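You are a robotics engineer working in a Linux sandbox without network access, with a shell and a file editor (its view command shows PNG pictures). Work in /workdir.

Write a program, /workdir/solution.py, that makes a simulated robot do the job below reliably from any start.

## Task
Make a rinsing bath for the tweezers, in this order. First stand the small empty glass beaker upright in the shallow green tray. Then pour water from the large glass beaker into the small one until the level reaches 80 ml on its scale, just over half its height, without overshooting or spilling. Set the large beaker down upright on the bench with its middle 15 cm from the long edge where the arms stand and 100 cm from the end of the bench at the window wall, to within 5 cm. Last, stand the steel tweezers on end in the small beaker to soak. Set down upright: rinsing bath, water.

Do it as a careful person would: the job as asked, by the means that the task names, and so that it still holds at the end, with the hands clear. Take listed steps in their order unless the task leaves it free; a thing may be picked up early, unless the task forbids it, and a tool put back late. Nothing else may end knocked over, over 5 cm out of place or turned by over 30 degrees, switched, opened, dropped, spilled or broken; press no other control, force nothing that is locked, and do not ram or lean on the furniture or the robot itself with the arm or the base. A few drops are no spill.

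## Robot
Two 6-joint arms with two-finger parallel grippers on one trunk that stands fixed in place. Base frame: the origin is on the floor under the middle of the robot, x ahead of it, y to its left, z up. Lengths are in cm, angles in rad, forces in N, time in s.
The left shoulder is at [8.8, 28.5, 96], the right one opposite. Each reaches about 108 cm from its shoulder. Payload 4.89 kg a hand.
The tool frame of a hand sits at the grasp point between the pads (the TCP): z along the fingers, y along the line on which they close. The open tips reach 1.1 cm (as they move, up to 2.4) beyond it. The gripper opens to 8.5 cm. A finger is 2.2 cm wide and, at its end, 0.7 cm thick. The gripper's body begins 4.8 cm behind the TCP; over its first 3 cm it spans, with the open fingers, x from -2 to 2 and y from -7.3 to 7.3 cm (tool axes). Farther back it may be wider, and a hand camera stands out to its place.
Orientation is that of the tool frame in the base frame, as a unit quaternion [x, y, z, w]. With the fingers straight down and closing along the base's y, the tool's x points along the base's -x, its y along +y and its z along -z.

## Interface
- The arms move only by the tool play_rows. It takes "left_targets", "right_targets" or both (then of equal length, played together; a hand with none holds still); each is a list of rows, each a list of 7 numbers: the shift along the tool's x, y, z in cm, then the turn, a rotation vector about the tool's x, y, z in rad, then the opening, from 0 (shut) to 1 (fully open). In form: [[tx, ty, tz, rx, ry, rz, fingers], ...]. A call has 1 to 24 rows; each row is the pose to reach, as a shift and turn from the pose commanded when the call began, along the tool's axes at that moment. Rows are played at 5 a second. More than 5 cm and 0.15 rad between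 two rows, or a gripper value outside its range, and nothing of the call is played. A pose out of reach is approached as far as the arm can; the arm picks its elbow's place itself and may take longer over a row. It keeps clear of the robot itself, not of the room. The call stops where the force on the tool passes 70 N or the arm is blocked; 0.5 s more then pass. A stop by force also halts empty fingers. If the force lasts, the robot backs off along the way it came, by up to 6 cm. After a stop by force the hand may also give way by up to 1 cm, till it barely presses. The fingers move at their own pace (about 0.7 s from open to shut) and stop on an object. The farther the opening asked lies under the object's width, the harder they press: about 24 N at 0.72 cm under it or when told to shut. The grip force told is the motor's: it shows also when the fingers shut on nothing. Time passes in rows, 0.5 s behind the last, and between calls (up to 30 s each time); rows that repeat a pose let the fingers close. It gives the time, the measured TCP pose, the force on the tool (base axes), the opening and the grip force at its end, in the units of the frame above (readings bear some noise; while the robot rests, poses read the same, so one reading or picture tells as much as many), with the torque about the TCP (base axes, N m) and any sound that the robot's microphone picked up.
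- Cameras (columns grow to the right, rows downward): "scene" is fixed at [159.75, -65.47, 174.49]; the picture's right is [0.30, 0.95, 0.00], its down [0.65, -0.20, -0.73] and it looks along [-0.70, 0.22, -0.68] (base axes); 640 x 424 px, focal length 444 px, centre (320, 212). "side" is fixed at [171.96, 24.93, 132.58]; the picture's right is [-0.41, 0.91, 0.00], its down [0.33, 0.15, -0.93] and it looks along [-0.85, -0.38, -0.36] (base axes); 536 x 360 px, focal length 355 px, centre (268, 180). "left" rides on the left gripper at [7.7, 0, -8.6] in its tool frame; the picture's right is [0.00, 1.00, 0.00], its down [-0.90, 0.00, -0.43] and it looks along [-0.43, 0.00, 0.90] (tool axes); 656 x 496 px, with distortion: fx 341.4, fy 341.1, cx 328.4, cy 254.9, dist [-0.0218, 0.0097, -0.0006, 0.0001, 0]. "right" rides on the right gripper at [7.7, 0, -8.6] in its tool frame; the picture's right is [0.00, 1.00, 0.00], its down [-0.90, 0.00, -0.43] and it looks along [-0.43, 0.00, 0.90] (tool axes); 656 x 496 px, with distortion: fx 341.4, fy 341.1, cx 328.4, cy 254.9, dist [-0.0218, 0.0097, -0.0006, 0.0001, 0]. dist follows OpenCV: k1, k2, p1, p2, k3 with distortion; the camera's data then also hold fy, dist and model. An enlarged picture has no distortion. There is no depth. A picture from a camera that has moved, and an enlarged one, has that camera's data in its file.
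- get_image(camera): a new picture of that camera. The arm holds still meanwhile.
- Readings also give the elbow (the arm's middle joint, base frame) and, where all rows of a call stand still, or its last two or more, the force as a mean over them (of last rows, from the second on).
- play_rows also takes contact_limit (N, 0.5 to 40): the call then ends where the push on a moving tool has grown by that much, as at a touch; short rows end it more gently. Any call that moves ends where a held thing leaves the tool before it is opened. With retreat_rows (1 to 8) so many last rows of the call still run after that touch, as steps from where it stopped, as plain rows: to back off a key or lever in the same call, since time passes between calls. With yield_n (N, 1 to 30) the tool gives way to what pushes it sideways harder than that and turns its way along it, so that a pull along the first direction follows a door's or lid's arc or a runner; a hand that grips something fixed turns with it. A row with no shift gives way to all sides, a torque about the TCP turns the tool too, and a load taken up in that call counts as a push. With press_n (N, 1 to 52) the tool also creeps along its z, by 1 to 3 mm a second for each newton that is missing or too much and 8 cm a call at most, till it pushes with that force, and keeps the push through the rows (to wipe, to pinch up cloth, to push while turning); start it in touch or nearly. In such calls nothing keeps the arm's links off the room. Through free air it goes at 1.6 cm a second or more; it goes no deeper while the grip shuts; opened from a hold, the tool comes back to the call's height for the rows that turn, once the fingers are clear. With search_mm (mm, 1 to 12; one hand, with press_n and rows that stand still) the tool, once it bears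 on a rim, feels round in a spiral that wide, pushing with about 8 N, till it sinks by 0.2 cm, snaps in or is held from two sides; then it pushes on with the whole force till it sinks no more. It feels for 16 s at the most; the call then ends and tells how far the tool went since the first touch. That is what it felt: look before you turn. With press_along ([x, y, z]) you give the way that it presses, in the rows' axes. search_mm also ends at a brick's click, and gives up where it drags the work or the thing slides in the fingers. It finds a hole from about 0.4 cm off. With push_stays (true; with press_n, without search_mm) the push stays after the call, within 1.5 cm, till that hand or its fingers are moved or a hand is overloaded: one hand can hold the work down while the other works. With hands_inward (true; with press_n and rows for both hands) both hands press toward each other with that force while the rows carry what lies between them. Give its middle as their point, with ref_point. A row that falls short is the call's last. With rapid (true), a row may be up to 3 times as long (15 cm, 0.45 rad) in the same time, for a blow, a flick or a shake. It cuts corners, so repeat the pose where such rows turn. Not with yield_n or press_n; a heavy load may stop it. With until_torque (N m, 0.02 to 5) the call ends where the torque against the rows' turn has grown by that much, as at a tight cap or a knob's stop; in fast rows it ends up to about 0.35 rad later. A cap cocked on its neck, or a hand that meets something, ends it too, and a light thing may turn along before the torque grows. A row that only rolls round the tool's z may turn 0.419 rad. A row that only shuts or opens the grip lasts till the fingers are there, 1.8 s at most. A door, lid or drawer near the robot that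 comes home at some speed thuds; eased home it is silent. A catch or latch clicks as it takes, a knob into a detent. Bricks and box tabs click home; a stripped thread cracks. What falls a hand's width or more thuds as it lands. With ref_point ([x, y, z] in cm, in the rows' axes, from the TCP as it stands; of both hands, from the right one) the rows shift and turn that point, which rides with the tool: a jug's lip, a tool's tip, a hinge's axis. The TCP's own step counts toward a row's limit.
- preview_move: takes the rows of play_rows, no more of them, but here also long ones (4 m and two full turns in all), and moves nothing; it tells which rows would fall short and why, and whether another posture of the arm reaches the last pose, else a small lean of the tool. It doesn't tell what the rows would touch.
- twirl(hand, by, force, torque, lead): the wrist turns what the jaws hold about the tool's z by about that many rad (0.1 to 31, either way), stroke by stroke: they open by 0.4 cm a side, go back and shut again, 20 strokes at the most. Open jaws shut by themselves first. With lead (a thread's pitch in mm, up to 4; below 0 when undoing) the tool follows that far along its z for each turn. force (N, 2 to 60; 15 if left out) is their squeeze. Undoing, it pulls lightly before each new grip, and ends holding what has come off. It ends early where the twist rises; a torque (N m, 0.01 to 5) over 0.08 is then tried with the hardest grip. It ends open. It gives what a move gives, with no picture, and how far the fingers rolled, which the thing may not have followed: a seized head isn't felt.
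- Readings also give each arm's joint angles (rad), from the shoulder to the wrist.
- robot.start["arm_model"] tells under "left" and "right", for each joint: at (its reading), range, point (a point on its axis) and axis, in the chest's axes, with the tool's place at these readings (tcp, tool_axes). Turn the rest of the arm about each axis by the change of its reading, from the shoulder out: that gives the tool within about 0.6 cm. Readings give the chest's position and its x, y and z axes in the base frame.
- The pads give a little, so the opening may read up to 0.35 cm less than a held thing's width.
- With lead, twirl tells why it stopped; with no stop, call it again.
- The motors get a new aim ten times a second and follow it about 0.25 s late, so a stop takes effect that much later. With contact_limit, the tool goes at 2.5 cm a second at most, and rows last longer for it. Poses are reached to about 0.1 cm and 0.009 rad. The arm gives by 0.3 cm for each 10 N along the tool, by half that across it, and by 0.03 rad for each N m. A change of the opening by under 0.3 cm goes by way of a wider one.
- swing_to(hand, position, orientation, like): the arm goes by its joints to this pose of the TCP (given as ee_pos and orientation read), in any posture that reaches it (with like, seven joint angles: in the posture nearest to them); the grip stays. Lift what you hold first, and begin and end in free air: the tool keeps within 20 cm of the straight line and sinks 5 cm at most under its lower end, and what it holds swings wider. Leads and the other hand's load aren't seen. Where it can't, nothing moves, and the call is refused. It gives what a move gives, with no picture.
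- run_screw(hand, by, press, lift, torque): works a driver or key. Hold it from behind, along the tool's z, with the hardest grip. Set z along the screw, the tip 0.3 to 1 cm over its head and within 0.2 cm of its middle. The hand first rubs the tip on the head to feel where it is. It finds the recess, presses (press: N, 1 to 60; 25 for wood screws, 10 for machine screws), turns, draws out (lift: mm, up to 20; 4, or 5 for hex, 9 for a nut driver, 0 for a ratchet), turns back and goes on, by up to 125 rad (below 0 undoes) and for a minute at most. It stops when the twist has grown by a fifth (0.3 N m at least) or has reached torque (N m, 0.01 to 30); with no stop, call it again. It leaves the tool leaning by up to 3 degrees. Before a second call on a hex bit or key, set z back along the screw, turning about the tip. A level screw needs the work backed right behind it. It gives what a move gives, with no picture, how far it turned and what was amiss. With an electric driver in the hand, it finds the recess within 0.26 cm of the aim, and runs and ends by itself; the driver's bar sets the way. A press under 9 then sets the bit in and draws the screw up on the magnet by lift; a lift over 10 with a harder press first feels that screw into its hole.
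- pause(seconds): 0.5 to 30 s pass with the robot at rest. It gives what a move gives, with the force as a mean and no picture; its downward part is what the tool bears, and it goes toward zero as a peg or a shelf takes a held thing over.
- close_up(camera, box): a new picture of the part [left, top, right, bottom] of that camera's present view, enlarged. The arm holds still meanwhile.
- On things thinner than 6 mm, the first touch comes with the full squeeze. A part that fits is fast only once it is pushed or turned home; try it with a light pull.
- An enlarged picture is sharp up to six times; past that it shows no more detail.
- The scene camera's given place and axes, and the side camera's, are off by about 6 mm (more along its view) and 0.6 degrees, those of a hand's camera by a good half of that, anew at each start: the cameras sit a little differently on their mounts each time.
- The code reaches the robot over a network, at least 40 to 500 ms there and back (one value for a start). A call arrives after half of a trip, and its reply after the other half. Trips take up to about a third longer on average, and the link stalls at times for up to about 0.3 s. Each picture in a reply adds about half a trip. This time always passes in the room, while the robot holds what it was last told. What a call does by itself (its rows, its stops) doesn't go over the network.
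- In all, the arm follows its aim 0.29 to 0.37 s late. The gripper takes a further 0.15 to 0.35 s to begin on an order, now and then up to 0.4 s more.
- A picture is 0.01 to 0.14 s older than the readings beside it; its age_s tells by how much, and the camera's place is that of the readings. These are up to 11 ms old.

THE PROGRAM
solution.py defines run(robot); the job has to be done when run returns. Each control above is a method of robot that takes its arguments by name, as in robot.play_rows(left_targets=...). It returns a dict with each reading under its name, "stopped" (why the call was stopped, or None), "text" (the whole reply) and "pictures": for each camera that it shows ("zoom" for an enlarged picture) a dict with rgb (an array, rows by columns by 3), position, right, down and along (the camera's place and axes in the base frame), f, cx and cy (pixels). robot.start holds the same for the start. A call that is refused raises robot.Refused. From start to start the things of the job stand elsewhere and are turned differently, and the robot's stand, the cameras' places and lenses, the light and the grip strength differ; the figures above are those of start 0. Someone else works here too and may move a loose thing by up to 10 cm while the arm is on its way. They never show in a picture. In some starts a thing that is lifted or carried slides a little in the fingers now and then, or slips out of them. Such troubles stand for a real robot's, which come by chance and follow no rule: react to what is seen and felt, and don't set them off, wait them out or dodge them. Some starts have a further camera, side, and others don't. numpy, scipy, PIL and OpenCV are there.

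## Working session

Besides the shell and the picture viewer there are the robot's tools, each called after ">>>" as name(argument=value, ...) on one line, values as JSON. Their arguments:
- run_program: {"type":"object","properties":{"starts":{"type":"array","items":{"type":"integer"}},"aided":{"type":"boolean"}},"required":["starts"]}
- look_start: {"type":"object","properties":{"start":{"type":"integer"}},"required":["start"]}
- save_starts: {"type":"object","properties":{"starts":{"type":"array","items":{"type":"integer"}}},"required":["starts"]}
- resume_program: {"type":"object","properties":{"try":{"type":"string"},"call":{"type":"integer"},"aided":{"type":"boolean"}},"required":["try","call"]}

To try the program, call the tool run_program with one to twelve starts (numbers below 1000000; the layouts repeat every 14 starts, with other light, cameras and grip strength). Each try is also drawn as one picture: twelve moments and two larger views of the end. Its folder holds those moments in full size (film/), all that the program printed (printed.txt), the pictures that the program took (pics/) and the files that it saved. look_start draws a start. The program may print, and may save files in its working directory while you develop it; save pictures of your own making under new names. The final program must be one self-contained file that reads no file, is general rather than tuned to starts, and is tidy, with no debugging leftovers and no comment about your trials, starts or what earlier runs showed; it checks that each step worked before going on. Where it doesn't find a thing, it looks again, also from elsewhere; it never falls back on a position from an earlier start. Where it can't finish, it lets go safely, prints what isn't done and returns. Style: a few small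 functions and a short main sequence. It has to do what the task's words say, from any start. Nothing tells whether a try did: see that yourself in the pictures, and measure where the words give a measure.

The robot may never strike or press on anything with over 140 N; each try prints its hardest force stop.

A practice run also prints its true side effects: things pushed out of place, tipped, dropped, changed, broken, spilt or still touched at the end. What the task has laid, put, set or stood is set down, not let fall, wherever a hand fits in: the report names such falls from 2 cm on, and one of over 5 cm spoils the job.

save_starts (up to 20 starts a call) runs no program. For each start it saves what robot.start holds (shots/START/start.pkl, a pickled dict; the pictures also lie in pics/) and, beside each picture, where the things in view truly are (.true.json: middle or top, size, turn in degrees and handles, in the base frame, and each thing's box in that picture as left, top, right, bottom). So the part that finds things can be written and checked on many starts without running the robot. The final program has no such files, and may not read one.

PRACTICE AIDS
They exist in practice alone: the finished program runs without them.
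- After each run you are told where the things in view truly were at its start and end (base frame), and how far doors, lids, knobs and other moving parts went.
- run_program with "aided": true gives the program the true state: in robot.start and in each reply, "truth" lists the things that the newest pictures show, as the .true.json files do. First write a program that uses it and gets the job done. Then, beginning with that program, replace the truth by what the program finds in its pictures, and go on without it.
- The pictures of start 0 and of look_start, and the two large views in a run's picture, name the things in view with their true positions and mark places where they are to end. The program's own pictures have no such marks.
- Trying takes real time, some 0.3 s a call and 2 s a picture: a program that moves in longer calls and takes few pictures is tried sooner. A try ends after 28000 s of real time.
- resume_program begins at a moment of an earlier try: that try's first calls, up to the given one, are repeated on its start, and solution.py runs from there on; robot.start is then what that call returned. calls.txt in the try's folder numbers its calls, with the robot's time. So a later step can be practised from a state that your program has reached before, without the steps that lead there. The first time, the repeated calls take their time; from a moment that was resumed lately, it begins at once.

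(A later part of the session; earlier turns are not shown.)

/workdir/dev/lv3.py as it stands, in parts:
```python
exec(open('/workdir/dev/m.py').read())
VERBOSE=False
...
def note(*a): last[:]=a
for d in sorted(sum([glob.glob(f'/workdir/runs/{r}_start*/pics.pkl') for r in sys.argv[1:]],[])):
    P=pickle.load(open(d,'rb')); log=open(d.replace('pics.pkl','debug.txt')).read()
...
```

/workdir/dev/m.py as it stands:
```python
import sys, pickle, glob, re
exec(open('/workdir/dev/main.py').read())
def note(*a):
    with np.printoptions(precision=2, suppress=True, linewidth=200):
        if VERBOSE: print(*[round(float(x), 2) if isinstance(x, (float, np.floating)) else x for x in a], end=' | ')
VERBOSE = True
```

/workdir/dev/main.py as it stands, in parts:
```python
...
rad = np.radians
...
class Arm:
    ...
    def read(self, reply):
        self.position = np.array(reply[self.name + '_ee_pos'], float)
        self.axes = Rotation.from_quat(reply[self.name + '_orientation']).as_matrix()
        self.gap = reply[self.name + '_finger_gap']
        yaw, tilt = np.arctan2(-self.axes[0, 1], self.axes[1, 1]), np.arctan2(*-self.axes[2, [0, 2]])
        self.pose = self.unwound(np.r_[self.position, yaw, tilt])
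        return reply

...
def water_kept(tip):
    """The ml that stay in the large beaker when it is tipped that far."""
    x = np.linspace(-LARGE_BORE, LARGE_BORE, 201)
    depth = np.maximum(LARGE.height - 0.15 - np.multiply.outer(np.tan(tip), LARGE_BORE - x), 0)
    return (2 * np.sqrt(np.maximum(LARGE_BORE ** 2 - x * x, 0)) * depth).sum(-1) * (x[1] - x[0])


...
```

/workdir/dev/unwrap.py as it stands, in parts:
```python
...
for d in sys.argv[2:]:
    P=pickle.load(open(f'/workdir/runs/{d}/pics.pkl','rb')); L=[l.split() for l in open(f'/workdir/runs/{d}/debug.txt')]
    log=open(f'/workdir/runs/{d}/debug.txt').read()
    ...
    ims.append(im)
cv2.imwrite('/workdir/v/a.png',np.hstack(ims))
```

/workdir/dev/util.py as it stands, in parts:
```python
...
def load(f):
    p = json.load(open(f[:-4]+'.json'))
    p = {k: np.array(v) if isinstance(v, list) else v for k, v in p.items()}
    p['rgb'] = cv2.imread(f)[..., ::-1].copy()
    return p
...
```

>>> run_program(starts=[126,127,128,129,130,131,132,133])

```text
start 126: the program ran to its end; ended at 461 s after 343 calls; force stops 0; side effects: none; picture: runs/020_start126/film.png
truly, at the start (base frame, cm): small rinsing beaker middle [72.1, 36.2, 78.5], turned -121.0 degrees; good cell tray top [75.4, 1.9, 75.2], turned -168.0 degrees; water beaker middle [87.8, 20.9, 79.7], turned -86.0 degrees; bench back strip top [76.0, -50.0, 75.0], turned 90.0 degrees; steel tweezers middle [65.0, -39.6, 75.4], turned 77.0 degrees; sponge middle [77.0, 47.0, 76.6]; good cell tray middle [75.4, 1.9, 76.3], turned -168.0 degrees
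truly, at the end (base frame, cm): small rinsing beaker middle [75.2, 2.0, 78.9], turned -120.0 degrees; good cell tray top [75.4, 1.9, 75.2], turned -168.0 degrees; water beaker middle [78.0, -14.9, 79.7], turned -160.0 degrees; bench back strip top [76.0, -50.0, 75.0], turned 90.0 degrees; steel tweezers middle [76.1, 2.1, 81.2], turned 12.0 degrees; sponge middle [77.0, 47.0, 76.6]
truly, parts that move: tweezers leg turns from 0 (shut) to 5 (open) degrees: -0 at the start, -0 to 3.2 on the way, 0 at the end; glue gun trigger turns from 0 (shut) to 20 (open) degrees: -0 at the start, -0 to -0 on the way, -0 at the end; sliding cell contact slides from 0 (shut) to 15 (open) mm: 0 at the start, 0 to 0 on the way, 0 at the end; power strip switch turns from -12 (shut) to 12 (open) degrees: 12 at the start, 12 to 12 on the way, 12 at the end; load test key slides from 0 (shut) to 3 (open) mm: -0 at the start, -0 to -0 on the way, -0 at the end
The level stands at 80 ml.
Trying to stand the tweezers in the bath: the tweezers are not in sight.
Trying to stand the tweezers in the bath: the load has slipped out of the right hand.
Backing off: the right arm stopped: stopped in row 1 (right hand): the held thing left the tool; the commanded pose is now the measured one.
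Trying to stand the tweezers in the bath: the load has slipped out of the right hand.
The rinsing bath is made.

start 127: the program ran to its end; ended at 328 s after 211 calls; force stops 0; side effects: none; picture: runs/020_start127/film.png
truly, at the start (base frame, cm): small rinsing beaker middle [54.2, 14.4, 78.5], turned -70.0 degrees; good cell tray top [53.1, -8.6, 75.2], turned -14.0 degrees; water beaker middle [39.0, 6.1, 79.7], turned 114.0 degrees; bench back strip top [41.0, -60.0, 75.0], turned 90.0 degrees; steel tweezers middle [52.1, -43.3, 75.4], turned 96.0 degrees; sliding cell contact middle [66.2, 20.3, 78.5], slid to 0.0 (shut 0.0, open 1.5); blue sponge bowl middle [55.2, 32.0, 78.4], turned 90.0 degrees; load test key middle [70.2, 19.0, 77.8], slid to -0.0 (shut 0.0, open 0.3); cell tester middle [68.2, 15.8, 77.1], turned 90.0 degrees; iron plug middle [70.5, -24.5, 79.6], turned 90.0 degrees; aluminium heat sink middle [59.5, -39.5, 76.4], turned 102.0 degrees; lithium cell middle [68.0, 28.2, 76.3], turned -180.0 degrees; tweezers leg middle [52.5, -42.0, 75.4], turned to -0.0 degrees (shut 0.0, open 5.0); lithium cell middle [68.0, 30.8, 76.3], turned -180.0 degrees; mint pen cup middle [59.5, -50.5, 79.6], turned 90.0 degrees; power strip switch middle [70.5, -5.0, 78.5], turned to 12.0 degrees (shut -12.0, open 12.0)
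truly, at the end (base frame, cm): small rinsing beaker middle [52.8, -8.6, 78.9], turned -70.0 degrees; good cell tray top [53.1, -8.6, 75.2], turned -14.0 degrees; water beaker middle [42.9, -24.7, 79.7], turned -91.0 degrees; bench back strip top [41.0, -60.0, 75.0], turned 90.0 degrees; steel tweezers middle [53.3, -7.8, 80.8], turned 41.0 degrees; mint pen cup middle [59.5, -50.5, 79.6], turned 90.0 degrees; blue sponge bowl middle [55.2, 32.0, 78.4], turned 90.0 degrees; sponge middle [42.0, 37.0, 76.6]; glue gun middle [65.8, -66.6, 76.3], turned 82.0 degrees; glue gun trigger middle [65.6, -66.2, 76.3], turned to -0.0 degrees (shut 0.0, open 20.0); untested cell tray middle [68.0, 36.0, 76.1], turned 90.0 degrees; aluminium heat sink middle [59.5, -39.5, 76.4], turned 102.0 degrees; sliding cell contact middle [66.2, 20.3, 78.5], slid to 0.0 (shut 0.0, open 1.5); small glue bottle cap middle [67.5, -90.2, 82.7], turned 90.0 degrees; screw tin middle [72.2, -81.4, 76.5], turned 94.0 degrees
truly, parts that move: sliding cell contact slides from 0 (shut) to 15 (open) mm: 0 at the start, 0 to 0 on the way, 0 at the end; load test key slides from 0 (shut) to 3 (open) mm: -0 at the start, -0 to -0 on the way, -0 at the end; tweezers leg turns from 0 (shut) to 5 (open) degrees: -0 at the start, -0 to 2.9 on the way, -0 at the end; power strip switch turns from -12 (shut) to 12 (open) degrees: 12 at the start, 12 to 12 on the way, 12 at the end; glue gun trigger turns from 0 (shut) to 20 (open) degrees: -0 at the start, -0 to -0 on the way, -0 at the end
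The level stands at 81 ml.
The rinsing bath is made.

start 128: the program ran to its end; ended at 330 s after 227 calls; force stops 0; side effects: none; picture: runs/020_start128/film.png
truly, at the start (base frame, cm): small rinsing beaker middle [37.8, 19.7, 78.5], turned 115.0 degrees; good cell tray top [40.9, -12.2, 75.2], turned 87.0 degrees; water beaker middle [47.2, 7.6, 79.7], turned 166.0 degrees; bench back strip top [46.0, -60.0, 75.0], turned 90.0 degrees; blue sponge bowl middle [60.2, 32.0, 78.4], turned 90.0 degrees; sliding cell contact middle [71.2, 20.3, 78.5], slid to 0.0 (shut 0.0, open 1.5); lithium cell middle [73.0, 33.4, 76.3], turned 180.0 degrees; lithium cell middle [73.0, 30.8, 76.3], turned 180.0 degrees; lithium cell middle [73.0, 36.0, 76.3], turned -180.0 degrees; lithium cell middle [73.0, 28.2, 76.3], turned 180.0 degrees; lithium cell middle [73.0, 38.6, 76.3], turned -180.0 degrees; untested cell tray middle [73.0, 36.0, 76.1], turned 90.0 degrees; lithium cell middle [73.0, 41.2, 76.3], turned 180.0 degrees; lithium cell middle [73.0, 43.8, 76.3], turned -180.0 degrees; load test key middle [75.2, 19.0, 77.8], slid to -0.0 (shut 0.0, open 0.3); sponge middle [47.0, 37.0, 76.6]
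truly, at the end (base frame, cm): small rinsing beaker middle [41.0, -12.4, 78.9], turned 115.0 degrees; good cell tray top [40.9, -12.2, 75.2], turned 87.0 degrees; water beaker middle [48.0, -24.7, 79.7], turned -81.0 degrees; bench back strip top [46.0, -60.0, 75.0], turned 90.0 degrees; steel tweezers middle [41.3, -11.3, 80.8], turned 44.0 degrees; sponge middle [47.0, 37.0, 76.6]; mint pen cup middle [64.5, -50.5, 79.6], turned 90.0 degrees; blue sponge bowl middle [60.2, 32.0, 78.4], turned 90.0 degrees; bench rag middle [45.7, 56.3, 75.3], its own corners [[52.6, 48.8, 75.3], [53.0, 62.8, 75.3], [39.1, 63.5, 75.5], [38.7, 49.6, 75.3]], 100% lying open; glue gun middle [70.7, -66.7, 76.3], turned 82.0 degrees; glue gun trigger middle [70.6, -66.2, 76.3], turned to -0.0 degrees (shut 0.0, open 20.0); lithium cell middle [73.0, 43.8, 76.3], turned -180.0 degrees; lithium cell middle [73.0, 41.2, 76.3], turned 180.0 degrees; lithium cell middle [73.0, 38.6, 76.3], turned -180.0 degrees; lithium cell middle [73.0, 36.0, 76.3], turned -180.0 degrees; untested cell tray middle [73.0, 36.0, 76.1], turned 90.0 degrees
truly, parts that move: sliding cell contact slides from 0 (shut) to 15 (open) mm: 0 at the start, 0 to 0 on the way, 0 at the end; load test key slides from 0 (shut) to 3 (open) mm: -0 at the start, -0 to -0 on the way, -0 at the end; power strip switch turns from -12 (shut) to 12 (open) degrees: 12 at the start, 12 to 12 on the way, 12 at the end; tweezers leg turns from 0 (shut) to 5 (open) degrees: -0 at the start, -0 to 3.1 on the way, -0 at the end; glue gun trigger turns from 0 (shut) to 20 (open) degrees: -0 at the start, -0 to -0 on the way, -0 at the end
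The level stands at 82 ml.
The rinsing bath is made.

start 129: the program ran to its end; ended at 315 s after 208 calls; force stops 0; side effects: none; picture: runs/020_start129/film.png
truly, at the start (base frame, cm): small rinsing beaker middle [47.4, 20.8, 78.5], turned -84.0 degrees; good cell tray top [59.0, -10.9, 75.2], turned -27.0 degrees; water beaker middle [58.4, 16.9, 79.7], turned -162.0 degrees; bench back strip top [51.0, -60.0, 75.0], turned 90.0 degrees; steel tweezers middle [46.2, -53.4, 75.4], turned 25.0 degrees; sponge middle [52.0, 37.0, 76.6]; good cell tray middle [59.0, -10.9, 76.3], turned -27.0 degrees; blue sponge bowl middle [65.2, 32.0, 78.4], turned 90.0 degrees; iron plug middle [80.5, -24.5, 79.6], turned 90.0 degrees; aluminium heat sink middle [69.5, -39.5, 76.4], turned 102.0 degrees; sliding cell contact middle [76.2, 20.3, 78.5], slid to 0.0 (shut 0.0, open 1.5); power strip switch middle [80.5, -5.0, 78.5], turned to 12.0 degrees (shut -12.0, open 12.0); mint pen cup middle [69.5, -50.5, 79.6], turned 90.0 degrees; lithium cell middle [78.0, 28.2, 76.3], turned 180.0 degrees; brown scrap bowl middle [84.0, -36.5, 76.4], turned 90.0 degrees; lithium cell middle [78.0, 30.8, 76.3], turned 180.0 degrees
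truly, at the end (base frame, cm): small rinsing beaker middle [59.0, -10.9, 78.9], turned -91.0 degrees; good cell tray top [59.0, -10.9, 75.2], turned -27.0 degrees; water beaker middle [53.1, -25.0, 79.7], turned -75.0 degrees; bench back strip top [51.0, -60.0, 75.0], turned 90.0 degrees; steel tweezers middle [59.4, -10.2, 80.8], turned 44.0 degrees; sponge middle [52.0, 37.0, 76.6]; bench rag middle [50.7, 56.3, 75.3], its own corners [[57.6, 48.8, 75.3], [58.0, 62.8, 75.3], [44.1, 63.5, 75.5], [43.7, 49.6, 75.3]], 100% lying open; blue sponge bowl middle [65.2, 32.0, 78.4], turned 90.0 degrees; mint pen cup middle [69.5, -50.5, 79.6], turned 90.0 degrees; glue gun middle [75.7, -66.7, 76.3], turned 82.0 degrees; glue gun trigger middle [75.6, -66.2, 76.3], turned to -0.0 degrees (shut 0.0, open 20.0); lithium cell middle [78.0, 43.8, 76.3], turned -180.0 degrees; lithium cell middle [78.0, 41.2, 76.3], turned 180.0 degrees; lithium cell middle [78.0, 38.6, 76.3], turned -180.0 degrees; lithium cell middle [78.0, 36.0, 76.3], turned -180.0 degrees; aluminium heat sink middle [69.5, -39.5, 76.4], turned 102.0 degrees
truly, parts that move: sliding cell contact slides from 0 (shut) to 15 (open) mm: 0 at the start, 0 to 0 on the way, 0 at the end; power strip switch turns from -12 (shut) to 12 (open) degrees: 12 at the start, 12 to 12 on the way, 12 at the end; tweezers leg turns from 0 (shut) to 5 (open) degrees: -0 at the start, -0 to 3.2 on the way, -0 at the end; glue gun trigger turns from 0 (shut) to 20 (open) degrees: -0 at the start, -0 to -0 on the way, -0 at the end; load test key slides from 0 (shut) to 3 (open) mm: -0 at the start, -0 to -0 on the way, -0 at the end
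The level stands at 83 ml.
The rinsing bath is made.

start 130: the program ran to its end; ended at 350 s after 250 calls; force stops 0; side effects: none; picture: runs/020_start130/film.png
truly, at the start (base frame, cm): small rinsing beaker middle [50.0, 15.2, 78.5], turned 177.0 degrees; good cell tray top [40.8, -6.1, 75.2], turned 108.0 degrees; water beaker middle [42.1, 6.1, 79.7], turned 7.0 degrees; bench back strip top [46.0, -60.0, 75.0], turned 90.0 degrees; steel tweezers middle [46.6, -51.6, 75.4], turned 27.0 degrees; aluminium heat sink middle [64.5, -39.5, 76.4], turned 102.0 degrees; iron plug middle [75.5, -24.5, 79.6], turned 90.0 degrees; mint pen cup middle [64.5, -50.5, 79.6], turned 90.0 degrees; brown scrap bowl middle [79.0, -36.5, 76.4], turned 90.0 degrees; tweezers leg middle [47.9, -51.5, 75.4], turned to -0.0 degrees (shut 0.0, open 5.0); good cell tray middle [40.8, -6.1, 76.3], turned 108.0 degrees
truly, at the end (base frame, cm): small rinsing beaker middle [40.8, -6.1, 78.9], turned 173.0 degrees; good cell tray top [40.8, -6.1, 75.2], turned 108.0 degrees; water beaker middle [48.0, -24.9, 79.7], turned -93.0 degrees; bench back strip top [46.0, -60.0, 75.0], turned 90.0 degrees; steel tweezers middle [41.1, -5.2, 80.8], turned 43.0 degrees; sponge middle [47.0, 37.0, 76.6]; mint pen cup middle [64.5, -50.5, 79.6], turned 90.0 degrees; blue sponge bowl middle [60.2, 32.0, 78.4], turned 90.0 degrees; bench rag middle [45.7, 56.3, 75.3], its own corners [[52.6, 48.8, 75.3], [53.0, 62.8, 75.3], [39.1, 63.5, 75.5], [38.7, 49.6, 75.3]], 100% lying open; glue gun middle [70.7, -66.7, 76.3], turned 82.0 degrees; glue gun trigger middle [70.6, -66.2, 76.3], turned to -0.0 degrees (shut 0.0, open 20.0); untested cell tray middle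 [73.0, 36.0, 76.1], turned 90.0 degrees; aluminium heat sink middle [64.5, -39.5, 76.4], turned 102.0 degrees; sliding cell contact middle [71.2, 20.3, 78.5], slid to 0.0 (shut 0.0, open 1.5); small glue bottle cap middle [72.5, -90.2, 82.7], turned 90.0 degrees
truly, parts that move: tweezers leg turns from 0 (shut) to 5 (open) degrees: -0 at the start, -0 to 1.6 on the way, -0 at the end; glue gun trigger turns from 0 (shut) to 20 (open) degrees: -0 at the start, -0 to -0 on the way, -0 at the end; sliding cell contact slides from 0 (shut) to 15 (open) mm: 0 at the start, 0 to 0 on the way, 0 at the end; load test key slides from 0 (shut) to 3 (open) mm: -0 at the start, -0 to -0 on the way, -0 at the end; power strip switch turns from -12 (shut) to 12 (open) degrees: 12 at the start, 12 to 12 on the way, 12 at the end
Trying to stand the small beaker in the tray: the small beaker is not where it was seen.
The level stands at 84 ml.
The rinsing bath is made.

start 131: the program ran to its end; ended at 382 s after 259 calls; force stops 0; side effects: none; picture: runs/020_start131/film.png
truly, at the start (base frame, cm): small rinsing beaker middle [42.1, 18.4, 78.5], turned -105.0 degrees; good cell tray top [50.4, -7.5, 75.2], turned -62.0 degrees; water beaker middle [52.7, 12.1, 79.7], turned 2.0 degrees; bench back strip top [51.0, -65.0, 75.0], turned 90.0 degrees; steel tweezers middle [45.5, -61.4, 75.4], turned -77.0 degrees; blue sponge bowl middle [65.2, 27.0, 78.4], turned 90.0 degrees; sponge middle [52.0, 32.0, 76.6]; sliding cell contact middle [76.2, 15.3, 78.5], slid to 0.0 (shut 0.0, open 1.5); load test key middle [80.2, 14.0, 77.8], slid to -0.0 (shut 0.0, open 0.3); lithium cell middle [78.0, 23.2, 76.3], turned -180.0 degrees; lithium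 cell middle [78.0, 25.8, 76.3], turned -180.0 degrees; cell tester middle [78.2, 10.8, 77.1], turned 90.0 degrees; lithium cell middle [78.0, 28.4, 76.3], turned -180.0 degrees; lithium cell middle [78.0, 31.0, 76.3], turned -180.0 degrees; untested cell tray middle [78.0, 31.0, 76.1], turned 90.0 degrees; lithium cell middle [78.0, 33.6, 76.3], turned -180.0 degrees
truly, at the end (base frame, cm): small rinsing beaker middle [50.2, -7.7, 78.9], turned -102.0 degrees; good cell tray top [50.4, -7.5, 75.2], turned -62.0 degrees; water beaker middle [53.3, -29.7, 79.7], turned -116.0 degrees; bench back strip top [51.0, -65.0, 75.0], turned 90.0 degrees; steel tweezers middle [50.7, -7.0, 80.8], turned 38.0 degrees; bench rag middle [50.6, 51.3, 75.3], its own corners [[57.6, 43.8, 75.3], [57.9, 57.8, 75.3], [44.1, 58.6, 75.5], [43.7, 44.6, 75.3]], 100% lying open; sponge middle [52.0, 32.0, 76.6]; mint pen cup middle [69.5, -55.5, 79.6], turned 90.0 degrees; blue sponge bowl middle [65.2, 27.0, 78.4], turned 90.0 degrees; glue gun middle [75.8, -71.6, 76.3], turned 82.0 degrees; aluminium heat sink middle [69.5, -44.5, 76.4], turned 102.0 degrees; glue gun trigger middle [75.6, -71.2, 76.3], turned to -0.0 degrees (shut 0.0, open 20.0); lithium cell middle [78.0, 36.2, 76.3], turned -180.0 degrees; lithium cell middle [78.0, 33.6, 76.3], turned -180.0 degrees; lithium cell middle [78.0, 31.0, 76.3], turned -180.0 degrees; untested cell tray middle [78.0, 31.0, 76.1], turned 90.0 degrees
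truly, parts that move: sliding cell contact slides from 0 (shut) to 15 (open) mm: 0 at the start, 0 to 0 on the way, 0 at the end; load test key slides from 0 (shut) to 3 (open) mm: -0 at the start, -0 to -0 on the way, -0 at the end; tweezers leg turns from 0 (shut) to 5 (open) degrees: -0 at the start, -0 to 3.6 on the way, -0 at the end; glue gun trigger turns from 0 (shut) to 20 (open) degrees: -0 at the start, -0 to -0 on the way, -0 at the end; power strip switch turns from -12 (shut) to 12 (open) degrees: 12 at the start, 12 to 12 on the way, 12 at the end
Trying to pour water up to 80 ml: the load has slipped out of the left hand.
The level stands at 79 ml.
The rinsing bath is made.

start 132: the program ran to its end; ended at 461 s after 303 calls; force stops 0; side effects: none; picture: runs/020_start132/film.png
truly, at the start (base frame, cm): small rinsing beaker middle [35.8, 21.1, 78.5], turned -97.0 degrees; good cell tray top [37.7, -14.5, 75.2], turned 18.0 degrees; water beaker middle [46.1, 13.2, 79.7], turned 90.0 degrees; bench back strip top [46.0, -65.0, 75.0], turned 90.0 degrees; steel tweezers middle [38.3, -51.9, 75.4], turned 29.0 degrees; blue sponge bowl middle [60.2, 27.0, 78.4], turned 90.0 degrees; sliding cell contact middle [71.2, 15.3, 78.5], slid to 0.0 (shut 0.0, open 1.5); sponge middle [47.0, 32.0, 76.6]; load test key middle [75.2, 14.0, 77.8], slid to -0.0 (shut 0.0, open 0.3); cell tester middle [73.2, 10.7, 77.1], turned 90.0 degrees; lithium cell middle [73.0, 23.2, 76.3], turned 180.0 degrees; lithium cell middle [73.0, 25.8, 76.3], turned 180.0 degrees; lithium cell middle [73.0, 28.4, 76.3], turned 180.0 degrees; lithium cell middle [73.0, 31.0, 76.3], turned -180.0 degrees; untested cell tray middle [73.0, 31.0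, 76.1], turned 90.0 degrees; lithium cell middle [73.0, 33.6, 76.3], turned -180.0 degrees
truly, at the end (base frame, cm): small rinsing beaker middle [37.4, -14.3, 78.9], turned -89.0 degrees; good cell tray top [37.7, -14.5, 75.2], turned 18.0 degrees; water beaker middle [48.2, -29.9, 79.7], turned -109.0 degrees; bench back strip top [46.0, -65.0, 75.0], turned 90.0 degrees; steel tweezers middle [38.4, -14.0, 81.1], turned 26.0 degrees; mint pen cup middle [64.5, -55.5, 79.6], turned 90.0 degrees; bench rag middle [45.7, 51.3, 75.3], its own corners [[52.6, 43.8, 75.3], [53.0, 57.8, 75.3], [39.1, 58.5, 75.5], [38.7, 44.6, 75.3]], 100% lying open; sponge middle [47.0, 32.0, 76.6]; blue sponge bowl middle [60.2, 27.0, 78.4], turned 90.0 degrees; glue gun middle [70.7, -71.7, 76.3], turned 82.0 degrees; glue gun trigger middle [70.6, -71.2, 76.3], turned to -0.0 degrees (shut 0.0, open 20.0); aluminium heat sink middle [64.5, -44.5, 76.4], turned 102.0 degrees; lithium cell middle [73.0, 38.8, 76.3], turned -180.0 degrees; lithium cell middle [73.0, 36.2, 76.3], turned 180.0 degrees; lithium cell middle [73.0, 33.6, 76.3], turned -180.0 degrees; lithium cell middle [73.0, 31.0, 76.3], turned -180.0 degrees
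truly, parts that move: sliding cell contact slides from 0 (shut) to 15 (open) mm: 0 at the start, 0 to 0 on the way, 0 at the end; load test key slides from 0 (shut) to 3 (open) mm: -0 at the start, -0 to -0 on the way, -0 at the end; tweezers leg turns from 0 (shut) to 5 (open) degrees: -0 at the start, -0 to 2.6 on the way, 0.2 at the end; glue gun trigger turns from 0 (shut) to 20 (open) degrees: -0 at the start, -0 to -0 on the way, -0 at the end; power strip switch turns from -12 (shut) to 12 (open) degrees: 12 at the start, 12 to 12 on the way, 12 at the end
Trying to stand the small beaker in the tray: the small beaker has slid in the fingers.
The level stands at 82 ml.
Trying to stand the tweezers in the bath: the load has slipped out of the right hand.
The rinsing bath is made.

start 133: the program ran to its end; ended at 390 s after 220 calls; force stops 0; side effects: none; picture: runs/020_start133/film.png
truly, at the start (base frame, cm): small rinsing beaker middle [35.0, 21.5, 78.5], turned 55.0 degrees; good cell tray top [51.3, -5.8, 75.2], turned 133.0 degrees; water beaker middle [53.4, 13.9, 79.7], turned 70.0 degrees; bench back strip top [41.0, -60.0, 75.0], turned 90.0 degrees; steel tweezers middle [43.2, -48.4, 75.4], turned 72.0 degrees; sliding cell contact middle [66.2, 20.3, 78.5], slid to 0.0 (shut 0.0, open 1.5); lithium cell middle [68.0, 30.8, 76.3], turned 180.0 degrees; lithium cell middle [68.0, 28.2, 76.3], turned 180.0 degrees; lithium cell middle [68.0, 33.4, 76.3], turned 180.0 degrees; lithium cell middle [68.0, 36.0, 76.3], turned -180.0 degrees; load test key middle [70.2, 19.0, 77.8], slid to -0.0 (shut 0.0, open 0.3); lithium cell middle [68.0, 38.6, 76.3], turned -180.0 degrees; untested cell tray middle [68.0,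 36.0, 76.1], turned 90.0 degrees; blue sponge bowl middle [55.2, 32.0, 78.4], turned 90.0 degrees; lithium cell middle [68.0, 41.2, 76.3], turned 180.0 degrees; lithium cell middle [68.0, 43.8, 76.3], turned -180.0 degrees
truly, at the end (base frame, cm): small rinsing beaker middle [51.3, -5.9, 78.9], turned 55.0 degrees; good cell tray top [51.3, -5.8, 75.2], turned 133.0 degrees; water beaker middle [42.7, -24.6, 79.7], turned -71.0 degrees; bench back strip top [41.0, -60.0, 75.0], turned 90.0 degrees; steel tweezers middle [51.7, -4.8, 80.8], turned 45.0 degrees; mint pen cup middle [59.5, -50.5, 79.6], turned 90.0 degrees; blue sponge bowl middle [55.2, 32.0, 78.4], turned 90.0 degrees; sponge middle [42.0, 37.0, 76.6]; glue gun middle [65.7, -66.7, 76.3], turned 82.0 degrees; glue gun trigger middle [65.6, -66.2, 76.3], turned to -0.0 degrees (shut 0.0, open 20.0); lithium cell middle [68.0, 43.8, 76.3], turned -180.0 degrees; lithium cell middle [68.0, 41.2, 76.3], turned 180.0 degrees; lithium cell middle [68.0, 38.6, 76.3], turned -180.0 degrees; bench rag middle [40.7, 56.3, 75.3], its own corners [[47.6, 48.8, 75.3], [48.0, 62.8, 75.3], [34.1, 63.5, 75.5], [33.7, 49.6, 75.3]], 100% lying open; lithium cell middle [68.0, 36.0, 76.3], turned -180.0 degrees; untested cell tray middle [68.0, 36.0, 76.1], turned 90.0 degrees
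truly, parts that move: sliding cell contact slides from 0 (shut) to 15 (open) mm: 0 at the start, 0 to 0 on the way, 0 at the end; load test key slides from 0 (shut) to 3 (open) mm: -0 at the start, -0 to -0 on the way, -0 at the end; power strip switch turns from -12 (shut) to 12 (open) degrees: 12 at the start, 12 to 12 on the way, 12 at the end; tweezers leg turns from 0 (shut) to 5 (open) degrees: -0 at the start, -0 to 3 on the way, -0 at the end; glue gun trigger turns from 0 (shut) to 20 (open) degrees: -0 at the start, -0 to -0 on the way, -0 at the end
The level stands at 84 ml.
The rinsing bath is made.
```

```bash
cd /workdir; for d in runs/020_start*; do echo $d; grep -E "portion| level | water | side|SLID|SETBACK" $d/debug.txt | cut -c1-130; done; cat > dev/sidepics.py <<'EOF'
import pickle,cv2,numpy as np,re,glob,sys
ims=[]
for d in sum([sorted(glob.glob(f'/workdir/runs/{r}_start*')) for r in sys.argv[1:]],[]):
    P=pickle.load(open(d+'/pics.pkl','rb')); log=open(d+'/debug.txt').read()
    lv=re.findall(r'portion [\d.]+ [\d.]+ ([\d.]+)',log)[-1]
    for n in re.findall(r'(\d+) +[\d.]+ side -?\d',log):
        im=[p for p in P if p['n']==int(n)][0]['pic']['rgb'][::-1,::-1,::-1]; h,w=im.shape[:2]
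        im=cv2.resize(im[int(h*.15):int(h*.85),int(w*.17):int(w*.83)],(400,330),interpolation=cv2.INTER_AREA).copy(); cv2.putText(im,d.split('start')[1]+' '+lv,(3,14),0,0.5,(0,255,255),1); ims.append(im)
while len(ims)%4: ims.append(ims[0]*0)
cv2.imwrite('/workdir/v/a.png',np.vstack([np.hstack(ims[k:k+4]) for k in range(0,len(ims),4)]))
EOF
python3 dev/sidepics.py 020
```

```text
runs/020_start126
104  122.0 water 4.8 0.61
122  154.5 level 69.5 0.9
124  156.4 level 69.5 0.9
124  156.4 portion 65.98 66.0 69.5 157.89
129  167.2 level 81.0 0.88
131  169.1 level 80.0 0.87
131  169.1 portion 67.97 80.0 80.5 157.89
135  177.9 level 78.5 0.88
137  179.8 level 78.5 0.88
174  225.1 side 0.0
180  233.9 side 45.0
198  260.9 SETBACK the tweezers are not in sight
239  316.5 SETBACK the load has slipped out of the right hand
281  369.2 SETBACK the load has slipped out of the right hand
runs/020_start127
 96  124.8 water 4.84 0.72
115  165.1 level 67.5 0.91
117  167.1 level 67.5 0.92
117  167.1 portion 65.75 66.0 67.5 159.23
122  178.2 level 81.5 0.9
124  180.3 level 81.0 0.9
124  180.3 portion 68.1 80.0 81.25 159.23
128  189.2 level 81.0 0.92
130  191.2 level 81.0 0.92
160  239.0 side 0.0
166  249.2 side 90.0
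runs/020_start128
 96  120.2 water 4.8 0.82
117  158.9 level 65.5 0.8
119  160.9 level 65.5 0.8
119  160.9 portion 65.98 66.0 65.5 157.89
124  172.3 level 78.0 0.75
126  174.3 level 77.5 0.75
126  174.3 portion 68.72 80.0 77.75 157.89
131  185.6 level 82.0 0.76
133  187.6 level 81.5 0.76
133  187.6 portion 69.19 80.0 81.75 157.89
137  196.6 level 82.0 0.8
139  198.7 level 82.0 0.8
169  245.1 side 0.0
runs/020_start129
 96  125.5 water 4.74 0.95
114  161.0 level 63.5 0.9
116  163.0 level 63.5 0.9
116  163.0 portion 66.35 66.0 63.5 155.87
121  174.1 level 83.0 0.91
123  176.0 level 82.5 0.92
123  176.0 portion 69.46 80.0 82.75 155.87
127  185.0 level 82.0 0.93
129  187.0 level 82.5 0.91
138  200.4 hold left [ 0.05  0.15 -0.45] -2.29 0.8 unmoved 0.68 SLID gap 6.72
162  236.8 side 0.0
runs/020_start130
 47   49.5 SETBACK the small beaker is not where it was seen
120  144.6 water 4.96 0.67
140  189.4 level 62.5 0.93
142  191.3 level 61.5 0.92
142  191.3 portion 65.03 66.0 62.0 163.26
147  202.2 level 84.5 0.96
149  204.1 level 84.0 0.96
149  204.1 portion 68.43 80.0 84.25 163.26
153  212.9 level 83.0 0.96
155  214.8 level 83.5 0.95
184  259.0 side 0.0
205  272.4 side 90.0
runs/020_start131
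 96  121.8 SETBACK the load has slipped out of the left hand
134  168.4 water 4.94 0.69
154  213.7 level 63.0 0.85
156  215.6 level 63.0 0.85
156  215.6 portion 65.15 66.0 63.0 162.59
161  226.8 level 79.0 0.88
163  228.7 level 78.5 0.88
163  228.7 portion 68.36 80.0 78.75 162.59
167  237.5 level 78.5 0.89
169  239.4 level 78.5 0.89
204  286.8 side 0.0
212  296.6 side 60.0
runs/020_start132
 53   69.2 hold left [ 0.2   0.   -2.55] 0.57 0.62 unmoved 0.35 SLID gap 5.58
 53   69.2 SETBACK the small beaker has slid in the fingers
131  189.6 water 4.86 0.67
152  233.3 level 65.5 0.86
154  235.5 level 65.5 0.87
154  235.5 portion 65.63 66.0 65.5 159.9
159  247.2 level 82.5 0.84
161  249.6 level 81.5 0.84
161  249.6 portion 68.36 80.0 82.0 159.9
165  258.9 level 81.0 0.85
167  261.1 level 81.0 0.84
222  322.8 side 90.0
245  365.8 SETBACK the load has slipped out of the right hand
runs/020_start133
 97  143.7 water 4.98 0.73
117  191.8 level 61.0 0.86
119  194.3 level 61.0 0.87
119  194.3 portion 64.91 66.0 61.0 163.93
124  206.7 level 75.5 0.88
126  209.3 level 75.5 0.88
126  209.3 portion 68.5 80.0 75.5 163.93
131  222.0 level 84.0 0.86
133  224.4 level 83.0 0.86
133  224.4 portion 69.35 80.0 83.5 163.93
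137  234.1 level 83.0 0.86
139  236.5 level 83.5 0.86
169  290.9 side 0.0
175  302.4 side 90.0
```

View /workdir/v/a.png

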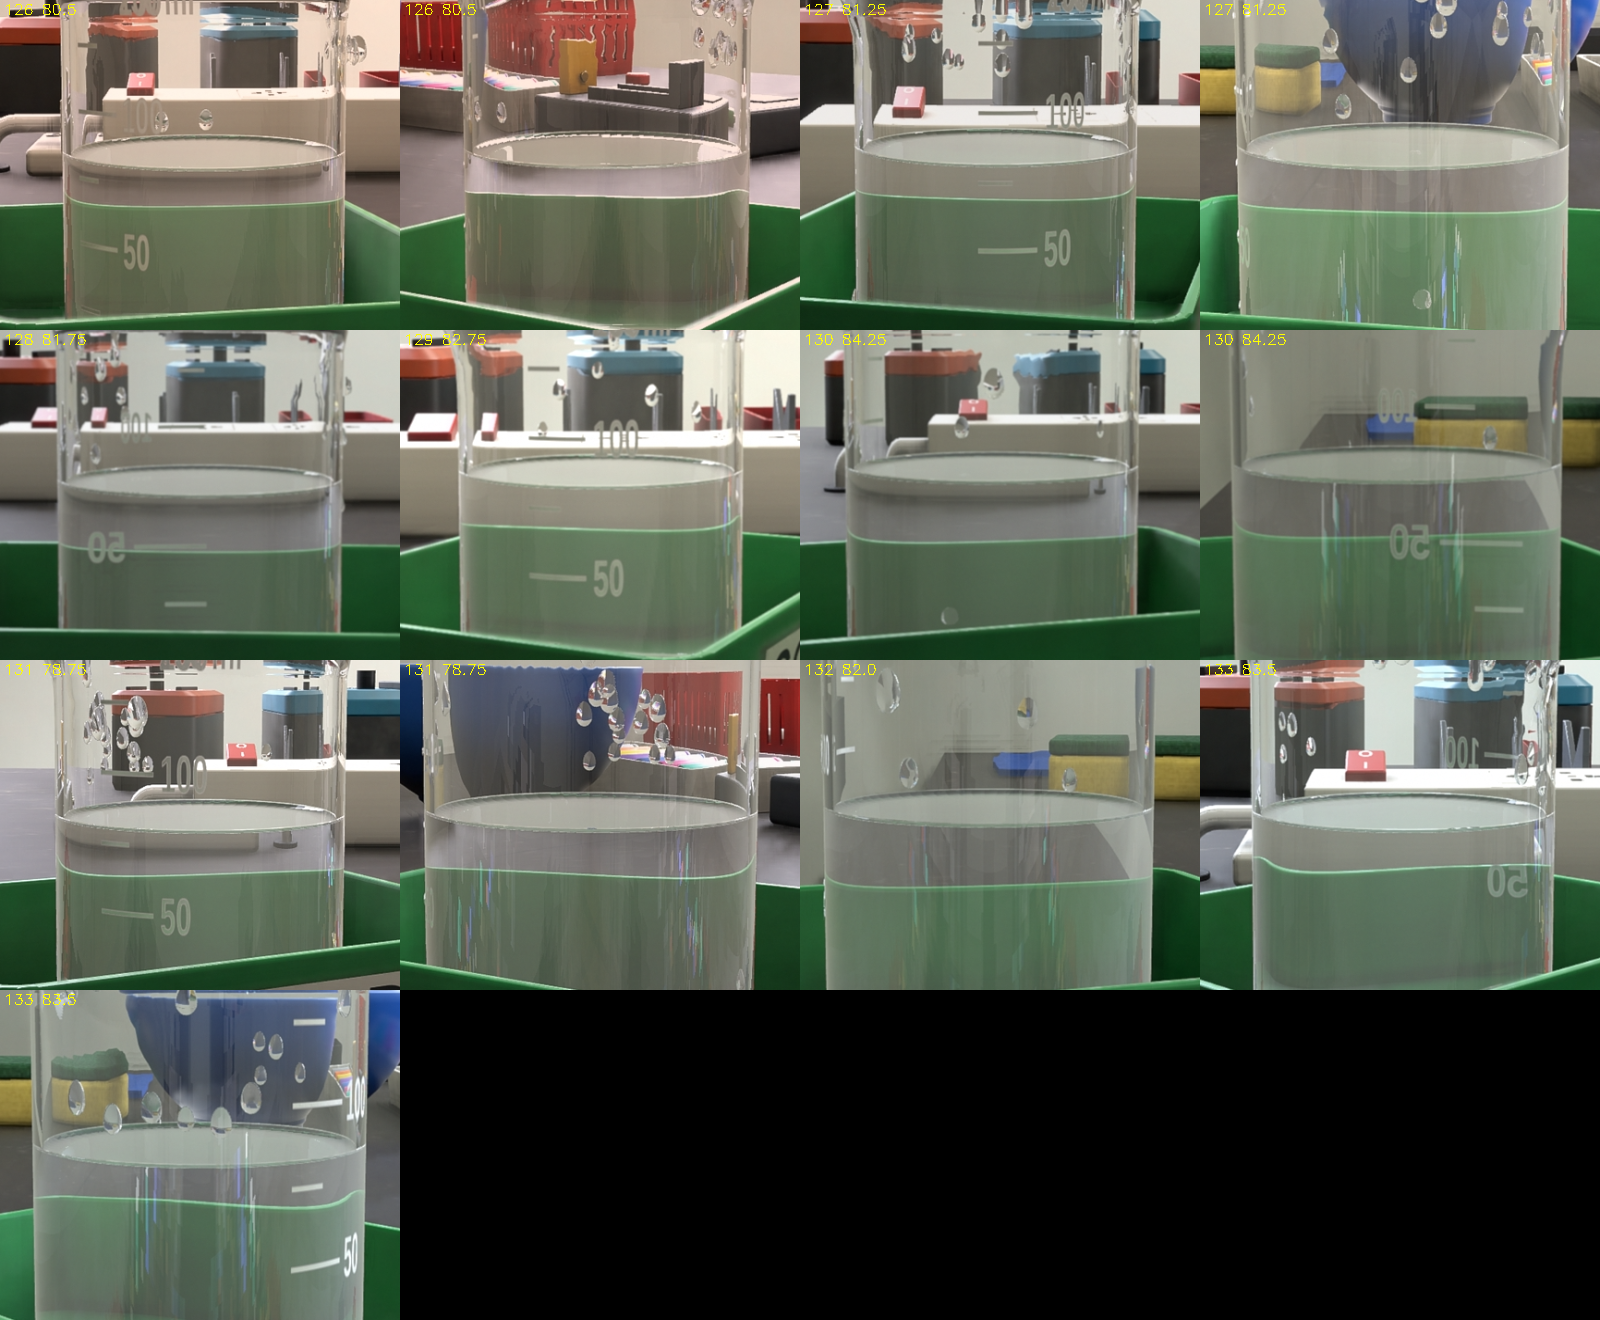

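```bash
cd /workdir; cat > dev/tilt.py <<'EOF'
exec(open('/workdir/dev/m.py').read())
for d in sorted(sum([glob.glob(f'/workdir/runs/{r}_start*/pics.pkl') for r in sys.argv[1:]],[])):
    P=pickle.load(open(d,'rb')); log=open(d.replace('pics.pkl','debug.txt')).read(); out=[]
    for n,tip,lv in re.findall(r'(\d+) +[\d.]+ portion ([\d.]+) [\d.]+ ([\d.]+)',log):
        a=[p for p in P if p['n']==int(n)][0]['arms']['left']; back=np.degrees(a['hold'][1]-a['pose'][4])
        out.append('tip %.2f back err %+.2f lv %5.1f res %+.1f'%(float(tip),back+10-float(tip),float(lv),float(lv)-(160-water_kept(rad(float(tip))))))
    print(d.split('/')[3],' | '.join(out))
EOF
python3 dev/tilt.py 020 016; python3 - <<'EOF'
import pickle
s=pickle.load(open('/workdir/shots/0/start.pkl','rb')); print(s.keys())
EOF
grep -n "T steel\|SETBACK\|tweezers\|pinch\|touch\|stopped" runs/020_start126/debug.txt | sed -n 1,60p | cut -c1-150
```

```text
016_start112 tip 66.99 back err +0.11 lv  67.0 res -6.7 | tip 69.44 back err -0.01 lv  78.2 res -8.6
016_start113 tip 67.11 back err +0.07 lv  59.0 res -15.3 | tip 71.19 back err +0.04 lv  80.0 res -15.8
016_start114 tip 66.91 back err +0.39 lv  71.5 res -1.7 | tip 68.44 back err -0.17 lv  79.0 res -2.5
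016_start117 tip 65.89 back err -0.05 lv  59.5 res -8.1 | tip 69.87 back err +0.41 lv  79.2 res -9.8
016_start119 tip 66.50 back err -0.07 lv  62.5 res -8.5 | tip 69.87 back err -0.21 lv  78.8 res -10.3
016_start125 tip 66.62 back err -0.29 lv  66.0 res -5.6 | tip 69.27 back err +0.32 lv  78.2 res -7.7
020_start126 tip 65.98 back err -0.16 lv  69.5 res +1.4 | tip 67.97 back err -0.07 lv  80.5 res +1.5
020_start127 tip 65.75 back err -0.19 lv  67.5 res +0.7 | tip 68.10 back err +0.54 lv  81.2 res +1.5
020_start128 tip 65.98 back err +0.10 lv  65.5 res -2.6 | tip 68.72 back err +0.35 lv  77.8 res -5.3 | tip 69.19 back err -0.01 lv  81.8 res -3.8
020_start129 tip 66.35 back err -0.27 lv  63.5 res -6.7 | tip 69.46 back err -0.13 lv  82.8 res -4.2
020_start130 tip 65.03 back err -0.49 lv  62.0 res -0.7 | tip 68.43 back err -0.05 lv  84.2 res +2.8
020_start131 tip 65.15 back err +0.10 lv  63.0 res -0.4 | tip 68.36 back err -0.21 lv  78.8 res -2.4
020_start132 tip 65.63 back err +0.37 lv  65.5 res -0.6 | tip 68.36 back err +0.12 lv  82.0 res +0.9
020_start133 tip 64.91 back err +0.06 lv  61.0 res -1.0 | tip 68.50 back err -0.02 lv  75.5 res -6.4 | tip 69.35 back err +0.06 lv  83.5 res -2.8
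dict_keys(['stopped', 'text', 'time', 'left_ee_pos', 'left_orientation', 'left_wrist_force', 'left_wrist_torque', 'left_finger_gap', 'left_grasp_force', 'left_joint angles', 'left_elbow', 'right_ee_pos', 'right_orientation', 'right_wrist_force', 'right_wrist_torque', 'right_finger_gap', 'right_grasp_force', 'right_joint angles', 'right_elbow', 'chest position', 'chest axes', 'pictures', 'arm_model'])
38: 62   77.4    stopped stopped in row 9 (left hand): the force on the tool changed by as much as was asked; the c
113:155  200.5    stopped stopped in row 8 (left hand): the force on the tool changed by as much as was asked; the c
131:192  248.5 tweezers [ 65.3  -39.85] 76.0 0.56 True
134:196  255.0 tweezers [ 65.25 -39.75] 77.0 0.63 True
135:198  260.9 tweezers [ 73.35 -42.7 ] 83.0 0.2 True
136:198  260.9 SETBACK the tweezers are not in sight
151:228  291.6 tweezers [ 73.4 -40.6] 88.0 0.53 True
154:232  298.1 tweezers [ 73.3 -40.6] 90.0 0.67 True
155:234  304.1 tweezers [ 73.3  -40.55] 90.0 0.66 True
156:236  310.4    stopped stopped in row 14 (right hand): the force on the tool changed by as much as was asked; the
157:236  310.4 touch -0.21 turn -2.0
158:238  313.3 pinch 0.36
160:239  316.5 SETBACK the load has slipped out of the right hand
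161:242  317.5    stopped stopped in row 1 (right hand): the held thing left the tool; the commanded pose is now the
176:268  342.4 tweezers [ 82.55 -41.35] 112.0 0.9 False
179:272  348.5 tweezers [ 82.45 -41.35] 112.0 0.91 False
180:274  354.4 tweezers [ 82.5  -41.45] 111.0 0.91 False
181:276  360.6    stopped stopped in row 14 (right hand): the force on the tool changed by as much as was asked; the
182:276  360.6 touch -0.18 turn 1.0
183:278  363.4 pinch 0.79
186:281  369.2    stopped stopped in row 7 (right hand): the held thing left the tool; the commanded pose is now the
188:281  369.2 SETBACK the load has slipped out of the right hand
203:309  395.5 tweezers [ 82.7 -41.9] 112.0 0.9 False
206:313  402.7 tweezers [ 82.75 -42.1 ] 112.0 0.92 False
207:315  408.6 tweezers [ 82.8  -42.25] 112.0 0.92 False
208:317  414.7    stopped stopped in row 12 (right hand): the force on the tool changed by as much as was asked; the
209:317  414.7 touch -0.19 turn 0.0
210:319  418.3 pinch 0.83
217:333  446.1    stopped stopped in row 6 (right hand): the force on the tool changed by as much as was asked; the 
```

```bash
cd /workdir; sed -n 130,142p runs/020_start130/calls.txt; cat > solution.py <<'EOF'
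import numpy as np
from scipy.spatial.transform import Rotation as R
def run(robot):
    def tilt(r):
        a=R.from_quat(r['left_orientation']).as_matrix(); return np.degrees(np.arctan2(*-a[2,[0,2]]))
    op=(2*3.42-1)/8.5
    cmd=tilt(robot.start); print('start',cmd)
    def turn(deg,rows,stay):
        nonlocal cmd
        e=(1-np.cos(np.pi*np.minimum(np.arange(1,rows+stay+1)/rows,1)))/2
        r=robot.play_rows(left_targets=[[0,0,0,0,float(-np.radians(deg)*k),0,op] for k in e]); cmd+=deg
        print('step %+.1f err %+.2f'%(deg,tilt(r)-cmd),end=' | ')
    for k in range(7):
        turn(10,5,3); turn(-9,8,3); turn(-0.5,2,3); turn(-0.5,2,3); turn(0,1,2); print()
EOF
```

```text
130 166.9 s preview_move
131 170.5 s play_rows
132 170.6 s close_up
133 170.8 s get_image
134 177.0 s play_rows
135 177.2 s get_image
136 178.3 s close_up
137 184.0 s play_rows
138 185.6 s play_rows
139 189.4 s play_rows
140 189.5 s close_up
141 191.3 s pause
142 191.4 s close_up
```

>>> resume_program(try="020_start130", call=136)

```text
start 130: the program ran to its end; ended at 251 s after 35 calls; force stops 0; side effects: water beaker tipped; water beaker is still touched; picture: runs/021_start130/film.png
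truly, at the start (base frame, cm): small rinsing beaker middle [50.0, 15.2, 78.5], turned 177.0 degrees; good cell tray top [40.8, -6.1, 75.2], turned 108.0 degrees; water beaker middle [42.1, 6.1, 79.7], turned 7.0 degrees; bench back strip top [46.0, -60.0, 75.0], turned 90.0 degrees; steel tweezers middle [46.6, -51.6, 75.4], turned 27.0 degrees; aluminium heat sink middle [64.5, -39.5, 76.4], turned 102.0 degrees; iron plug middle [75.5, -24.5, 79.6], turned 90.0 degrees; mint pen cup middle [64.5, -50.5, 79.6], turned 90.0 degrees; brown scrap bowl middle [79.0, -36.5, 76.4], turned 90.0 degrees; tweezers leg middle [47.9, -51.5, 75.4], turned to -0.0 degrees (shut 0.0, open 5.0); good cell tray middle [40.8, -6.1, 76.3], turned 108.0 degrees
truly, at the end (base frame, cm): small rinsing beaker middle [40.8, -6.1, 78.9], turned 173.0 degrees; good cell tray top [40.8, -6.1, 75.2], turned 108.0 degrees; water beaker middle [40.7, -12.6, 84.7], turned -94.0 degrees; bench back strip top [46.0, -60.0, 75.0], turned 90.0 degrees; steel tweezers middle [46.6, -51.6, 75.4], turned 27.0 degrees; good cell tray middle [40.8, -6.1, 76.3], turned 108.0 degrees; power strip switch middle [75.5, -5.0, 78.5], turned to 12.0 degrees (shut -12.0, open 12.0); iron plug middle [75.5, -24.5, 79.6], turned 90.0 degrees; aluminium heat sink middle [64.5, -39.5, 76.4], turned 102.0 degrees; tweezers leg middle [47.9, -51.5, 75.4], turned to -0.0 degrees (shut 0.0, open 5.0); cell tester middle [73.2, 15.7, 77.1], turned 90.0 degrees; sliding cell contact middle [71.2, 20.3, 78.5], slid to 0.0 (shut 0.0, open 1.5)
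truly, parts that move: tweezers leg turns from 0 (shut) to 5 (open) degrees: -0 at the start, -0 to -0 on the way, -0 at the end; glue gun trigger turns from 0 (shut) to 20 (open) degrees: -0 at the start, -0 to -0 on the way, -0 at the end; sliding cell contact slides from 0 (shut) to 15 (open) mm: 0 at the start, 0 to 0 on the way, 0 at the end; load test key slides from 0 (shut) to 3 (open) mm: -0 at the start, -0 to -0 on the way, -0 at the end; power strip switch turns from -12 (shut) to 12 (open) degrees: 12 at the start, 12 to 12 on the way, 12 at the end
start -26.736215685445945
step +10.0 err -0.18 | step -9.0 err +0.26 | step -0.5 err +0.40 | step -0.5 err +0.00 | step +0.0 err +0.00 | 
step +10.0 err -0.10 | step -9.0 err +0.24 | step -0.5 err -0.09 | step -0.5 err +0.00 | step +0.0 err +0.00 | 
step +10.0 err -0.02 | step -9.0 err +0.08 | step -0.5 err +0.09 | step -0.5 err +0.24 | step +0.0 err +0.24 | 
step +10.0 err -0.10 | step -9.0 err +0.08 | step -0.5 err +0.25 | step -0.5 err +0.32 | step +0.0 err +0.33 | 
step +10.0 err +0.08 | step -9.0 err +0.08 | step -0.5 err +0.07 | step -0.5 err +0.26 | step +0.0 err +0.26 | 
step +10.0 err -0.19 | step -9.0 err +0.00 | step -0.5 err -0.01 | step -0.5 err +0.18 | step +0.0 err +0.18 | 
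step +10.0 err +0.08 | step -9.0 err +0.24 | step -0.5 err -0.09 | step -0.5 err -0.00 | step +0.0 err -0.00 |
```

```bash
cd /workdir; cat > /tmp/sim.py <<'EOF'
import numpy as np
rng=np.random.default_rng(0)
def sim(aim2,aim3,acc,mean,known,minstep,N=20000):
    out=[];cnt=[]
    for _ in range(N):
        b=rng.normal(-1,3.5); x=66; lv=0; res=[]
        for k in range(8):
            e=rng.normal(0,1.4); lv=max(lv+0.3,x+b+e+rng.normal(0,1.5)); r=lv+rng.normal(0.3,0.8)
            if r>acc: break
            res.append(r-x-e*known); aim=aim2 if r<73 else aim3
            x=max(aim-(np.mean(res) if mean else res[-1]),x+e*known+minstep)
        out.append(lv);cnt.append(k+1)
    out=np.array(out); print(aim2,aim3,acc,mean,known,minstep,'mean %.1f sd %.2f >83 %.3f >85 %.4f <77 %.3f portions %.2f'%(out.mean(),out.std(),(out>83).mean(),(out>85).mean(),(out<77).mean(),np.mean(cnt)))
sim(80,80,78.2,0,0,2.5)
for a in [(78.5,78.5,78,0,0,1),(78.5,78.5,78,0,1,1),(78.5,78.5,78,1,1,1),(79,79,78,1,1,1),(79,79,78,0,1,1),(78,79,78,1,1,1),(78,78,78.5,1,1,1),(79,79,78.5,0,1,1)]: sim(*a)
EOF
python3 /tmp/sim.py
```

```text
80 80 78.2 0 0 2.5 mean 81.4 sd 2.32 >83 0.234 >85 0.0752 <77 0.004 portions 2.30
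78.5 78.5 78 0 0 1 mean 80.4 sd 2.05 >83 0.112 >85 0.0268 <77 0.013 portions 2.54
78.5 78.5 78 0 1 1 mean 80.0 sd 1.84 >83 0.072 >85 0.0109 <77 0.015 portions 2.55
78.5 78.5 78 1 1 1 mean 79.8 sd 1.75 >83 0.053 >85 0.0070 <77 0.019 portions 2.64
79 79 78 1 1 1 mean 80.1 sd 1.83 >83 0.074 >85 0.0109 <77 0.014 portions 2.50
79 79 78 0 1 1 mean 80.3 sd 1.93 >83 0.095 >85 0.0179 <77 0.013 portions 2.44
78 79 78 1 1 1 mean 79.8 sd 1.71 >83 0.047 >85 0.0053 <77 0.018 portions 2.72
78 78 78.5 1 1 1 mean 79.9 sd 1.60 >83 0.047 >85 0.0046 <77 0.007 portions 3.03
79 79 78.5 0 1 1 mean 80.5 sd 1.83 >83 0.105 >85 0.0186 <77 0.003 portions 2.56
```

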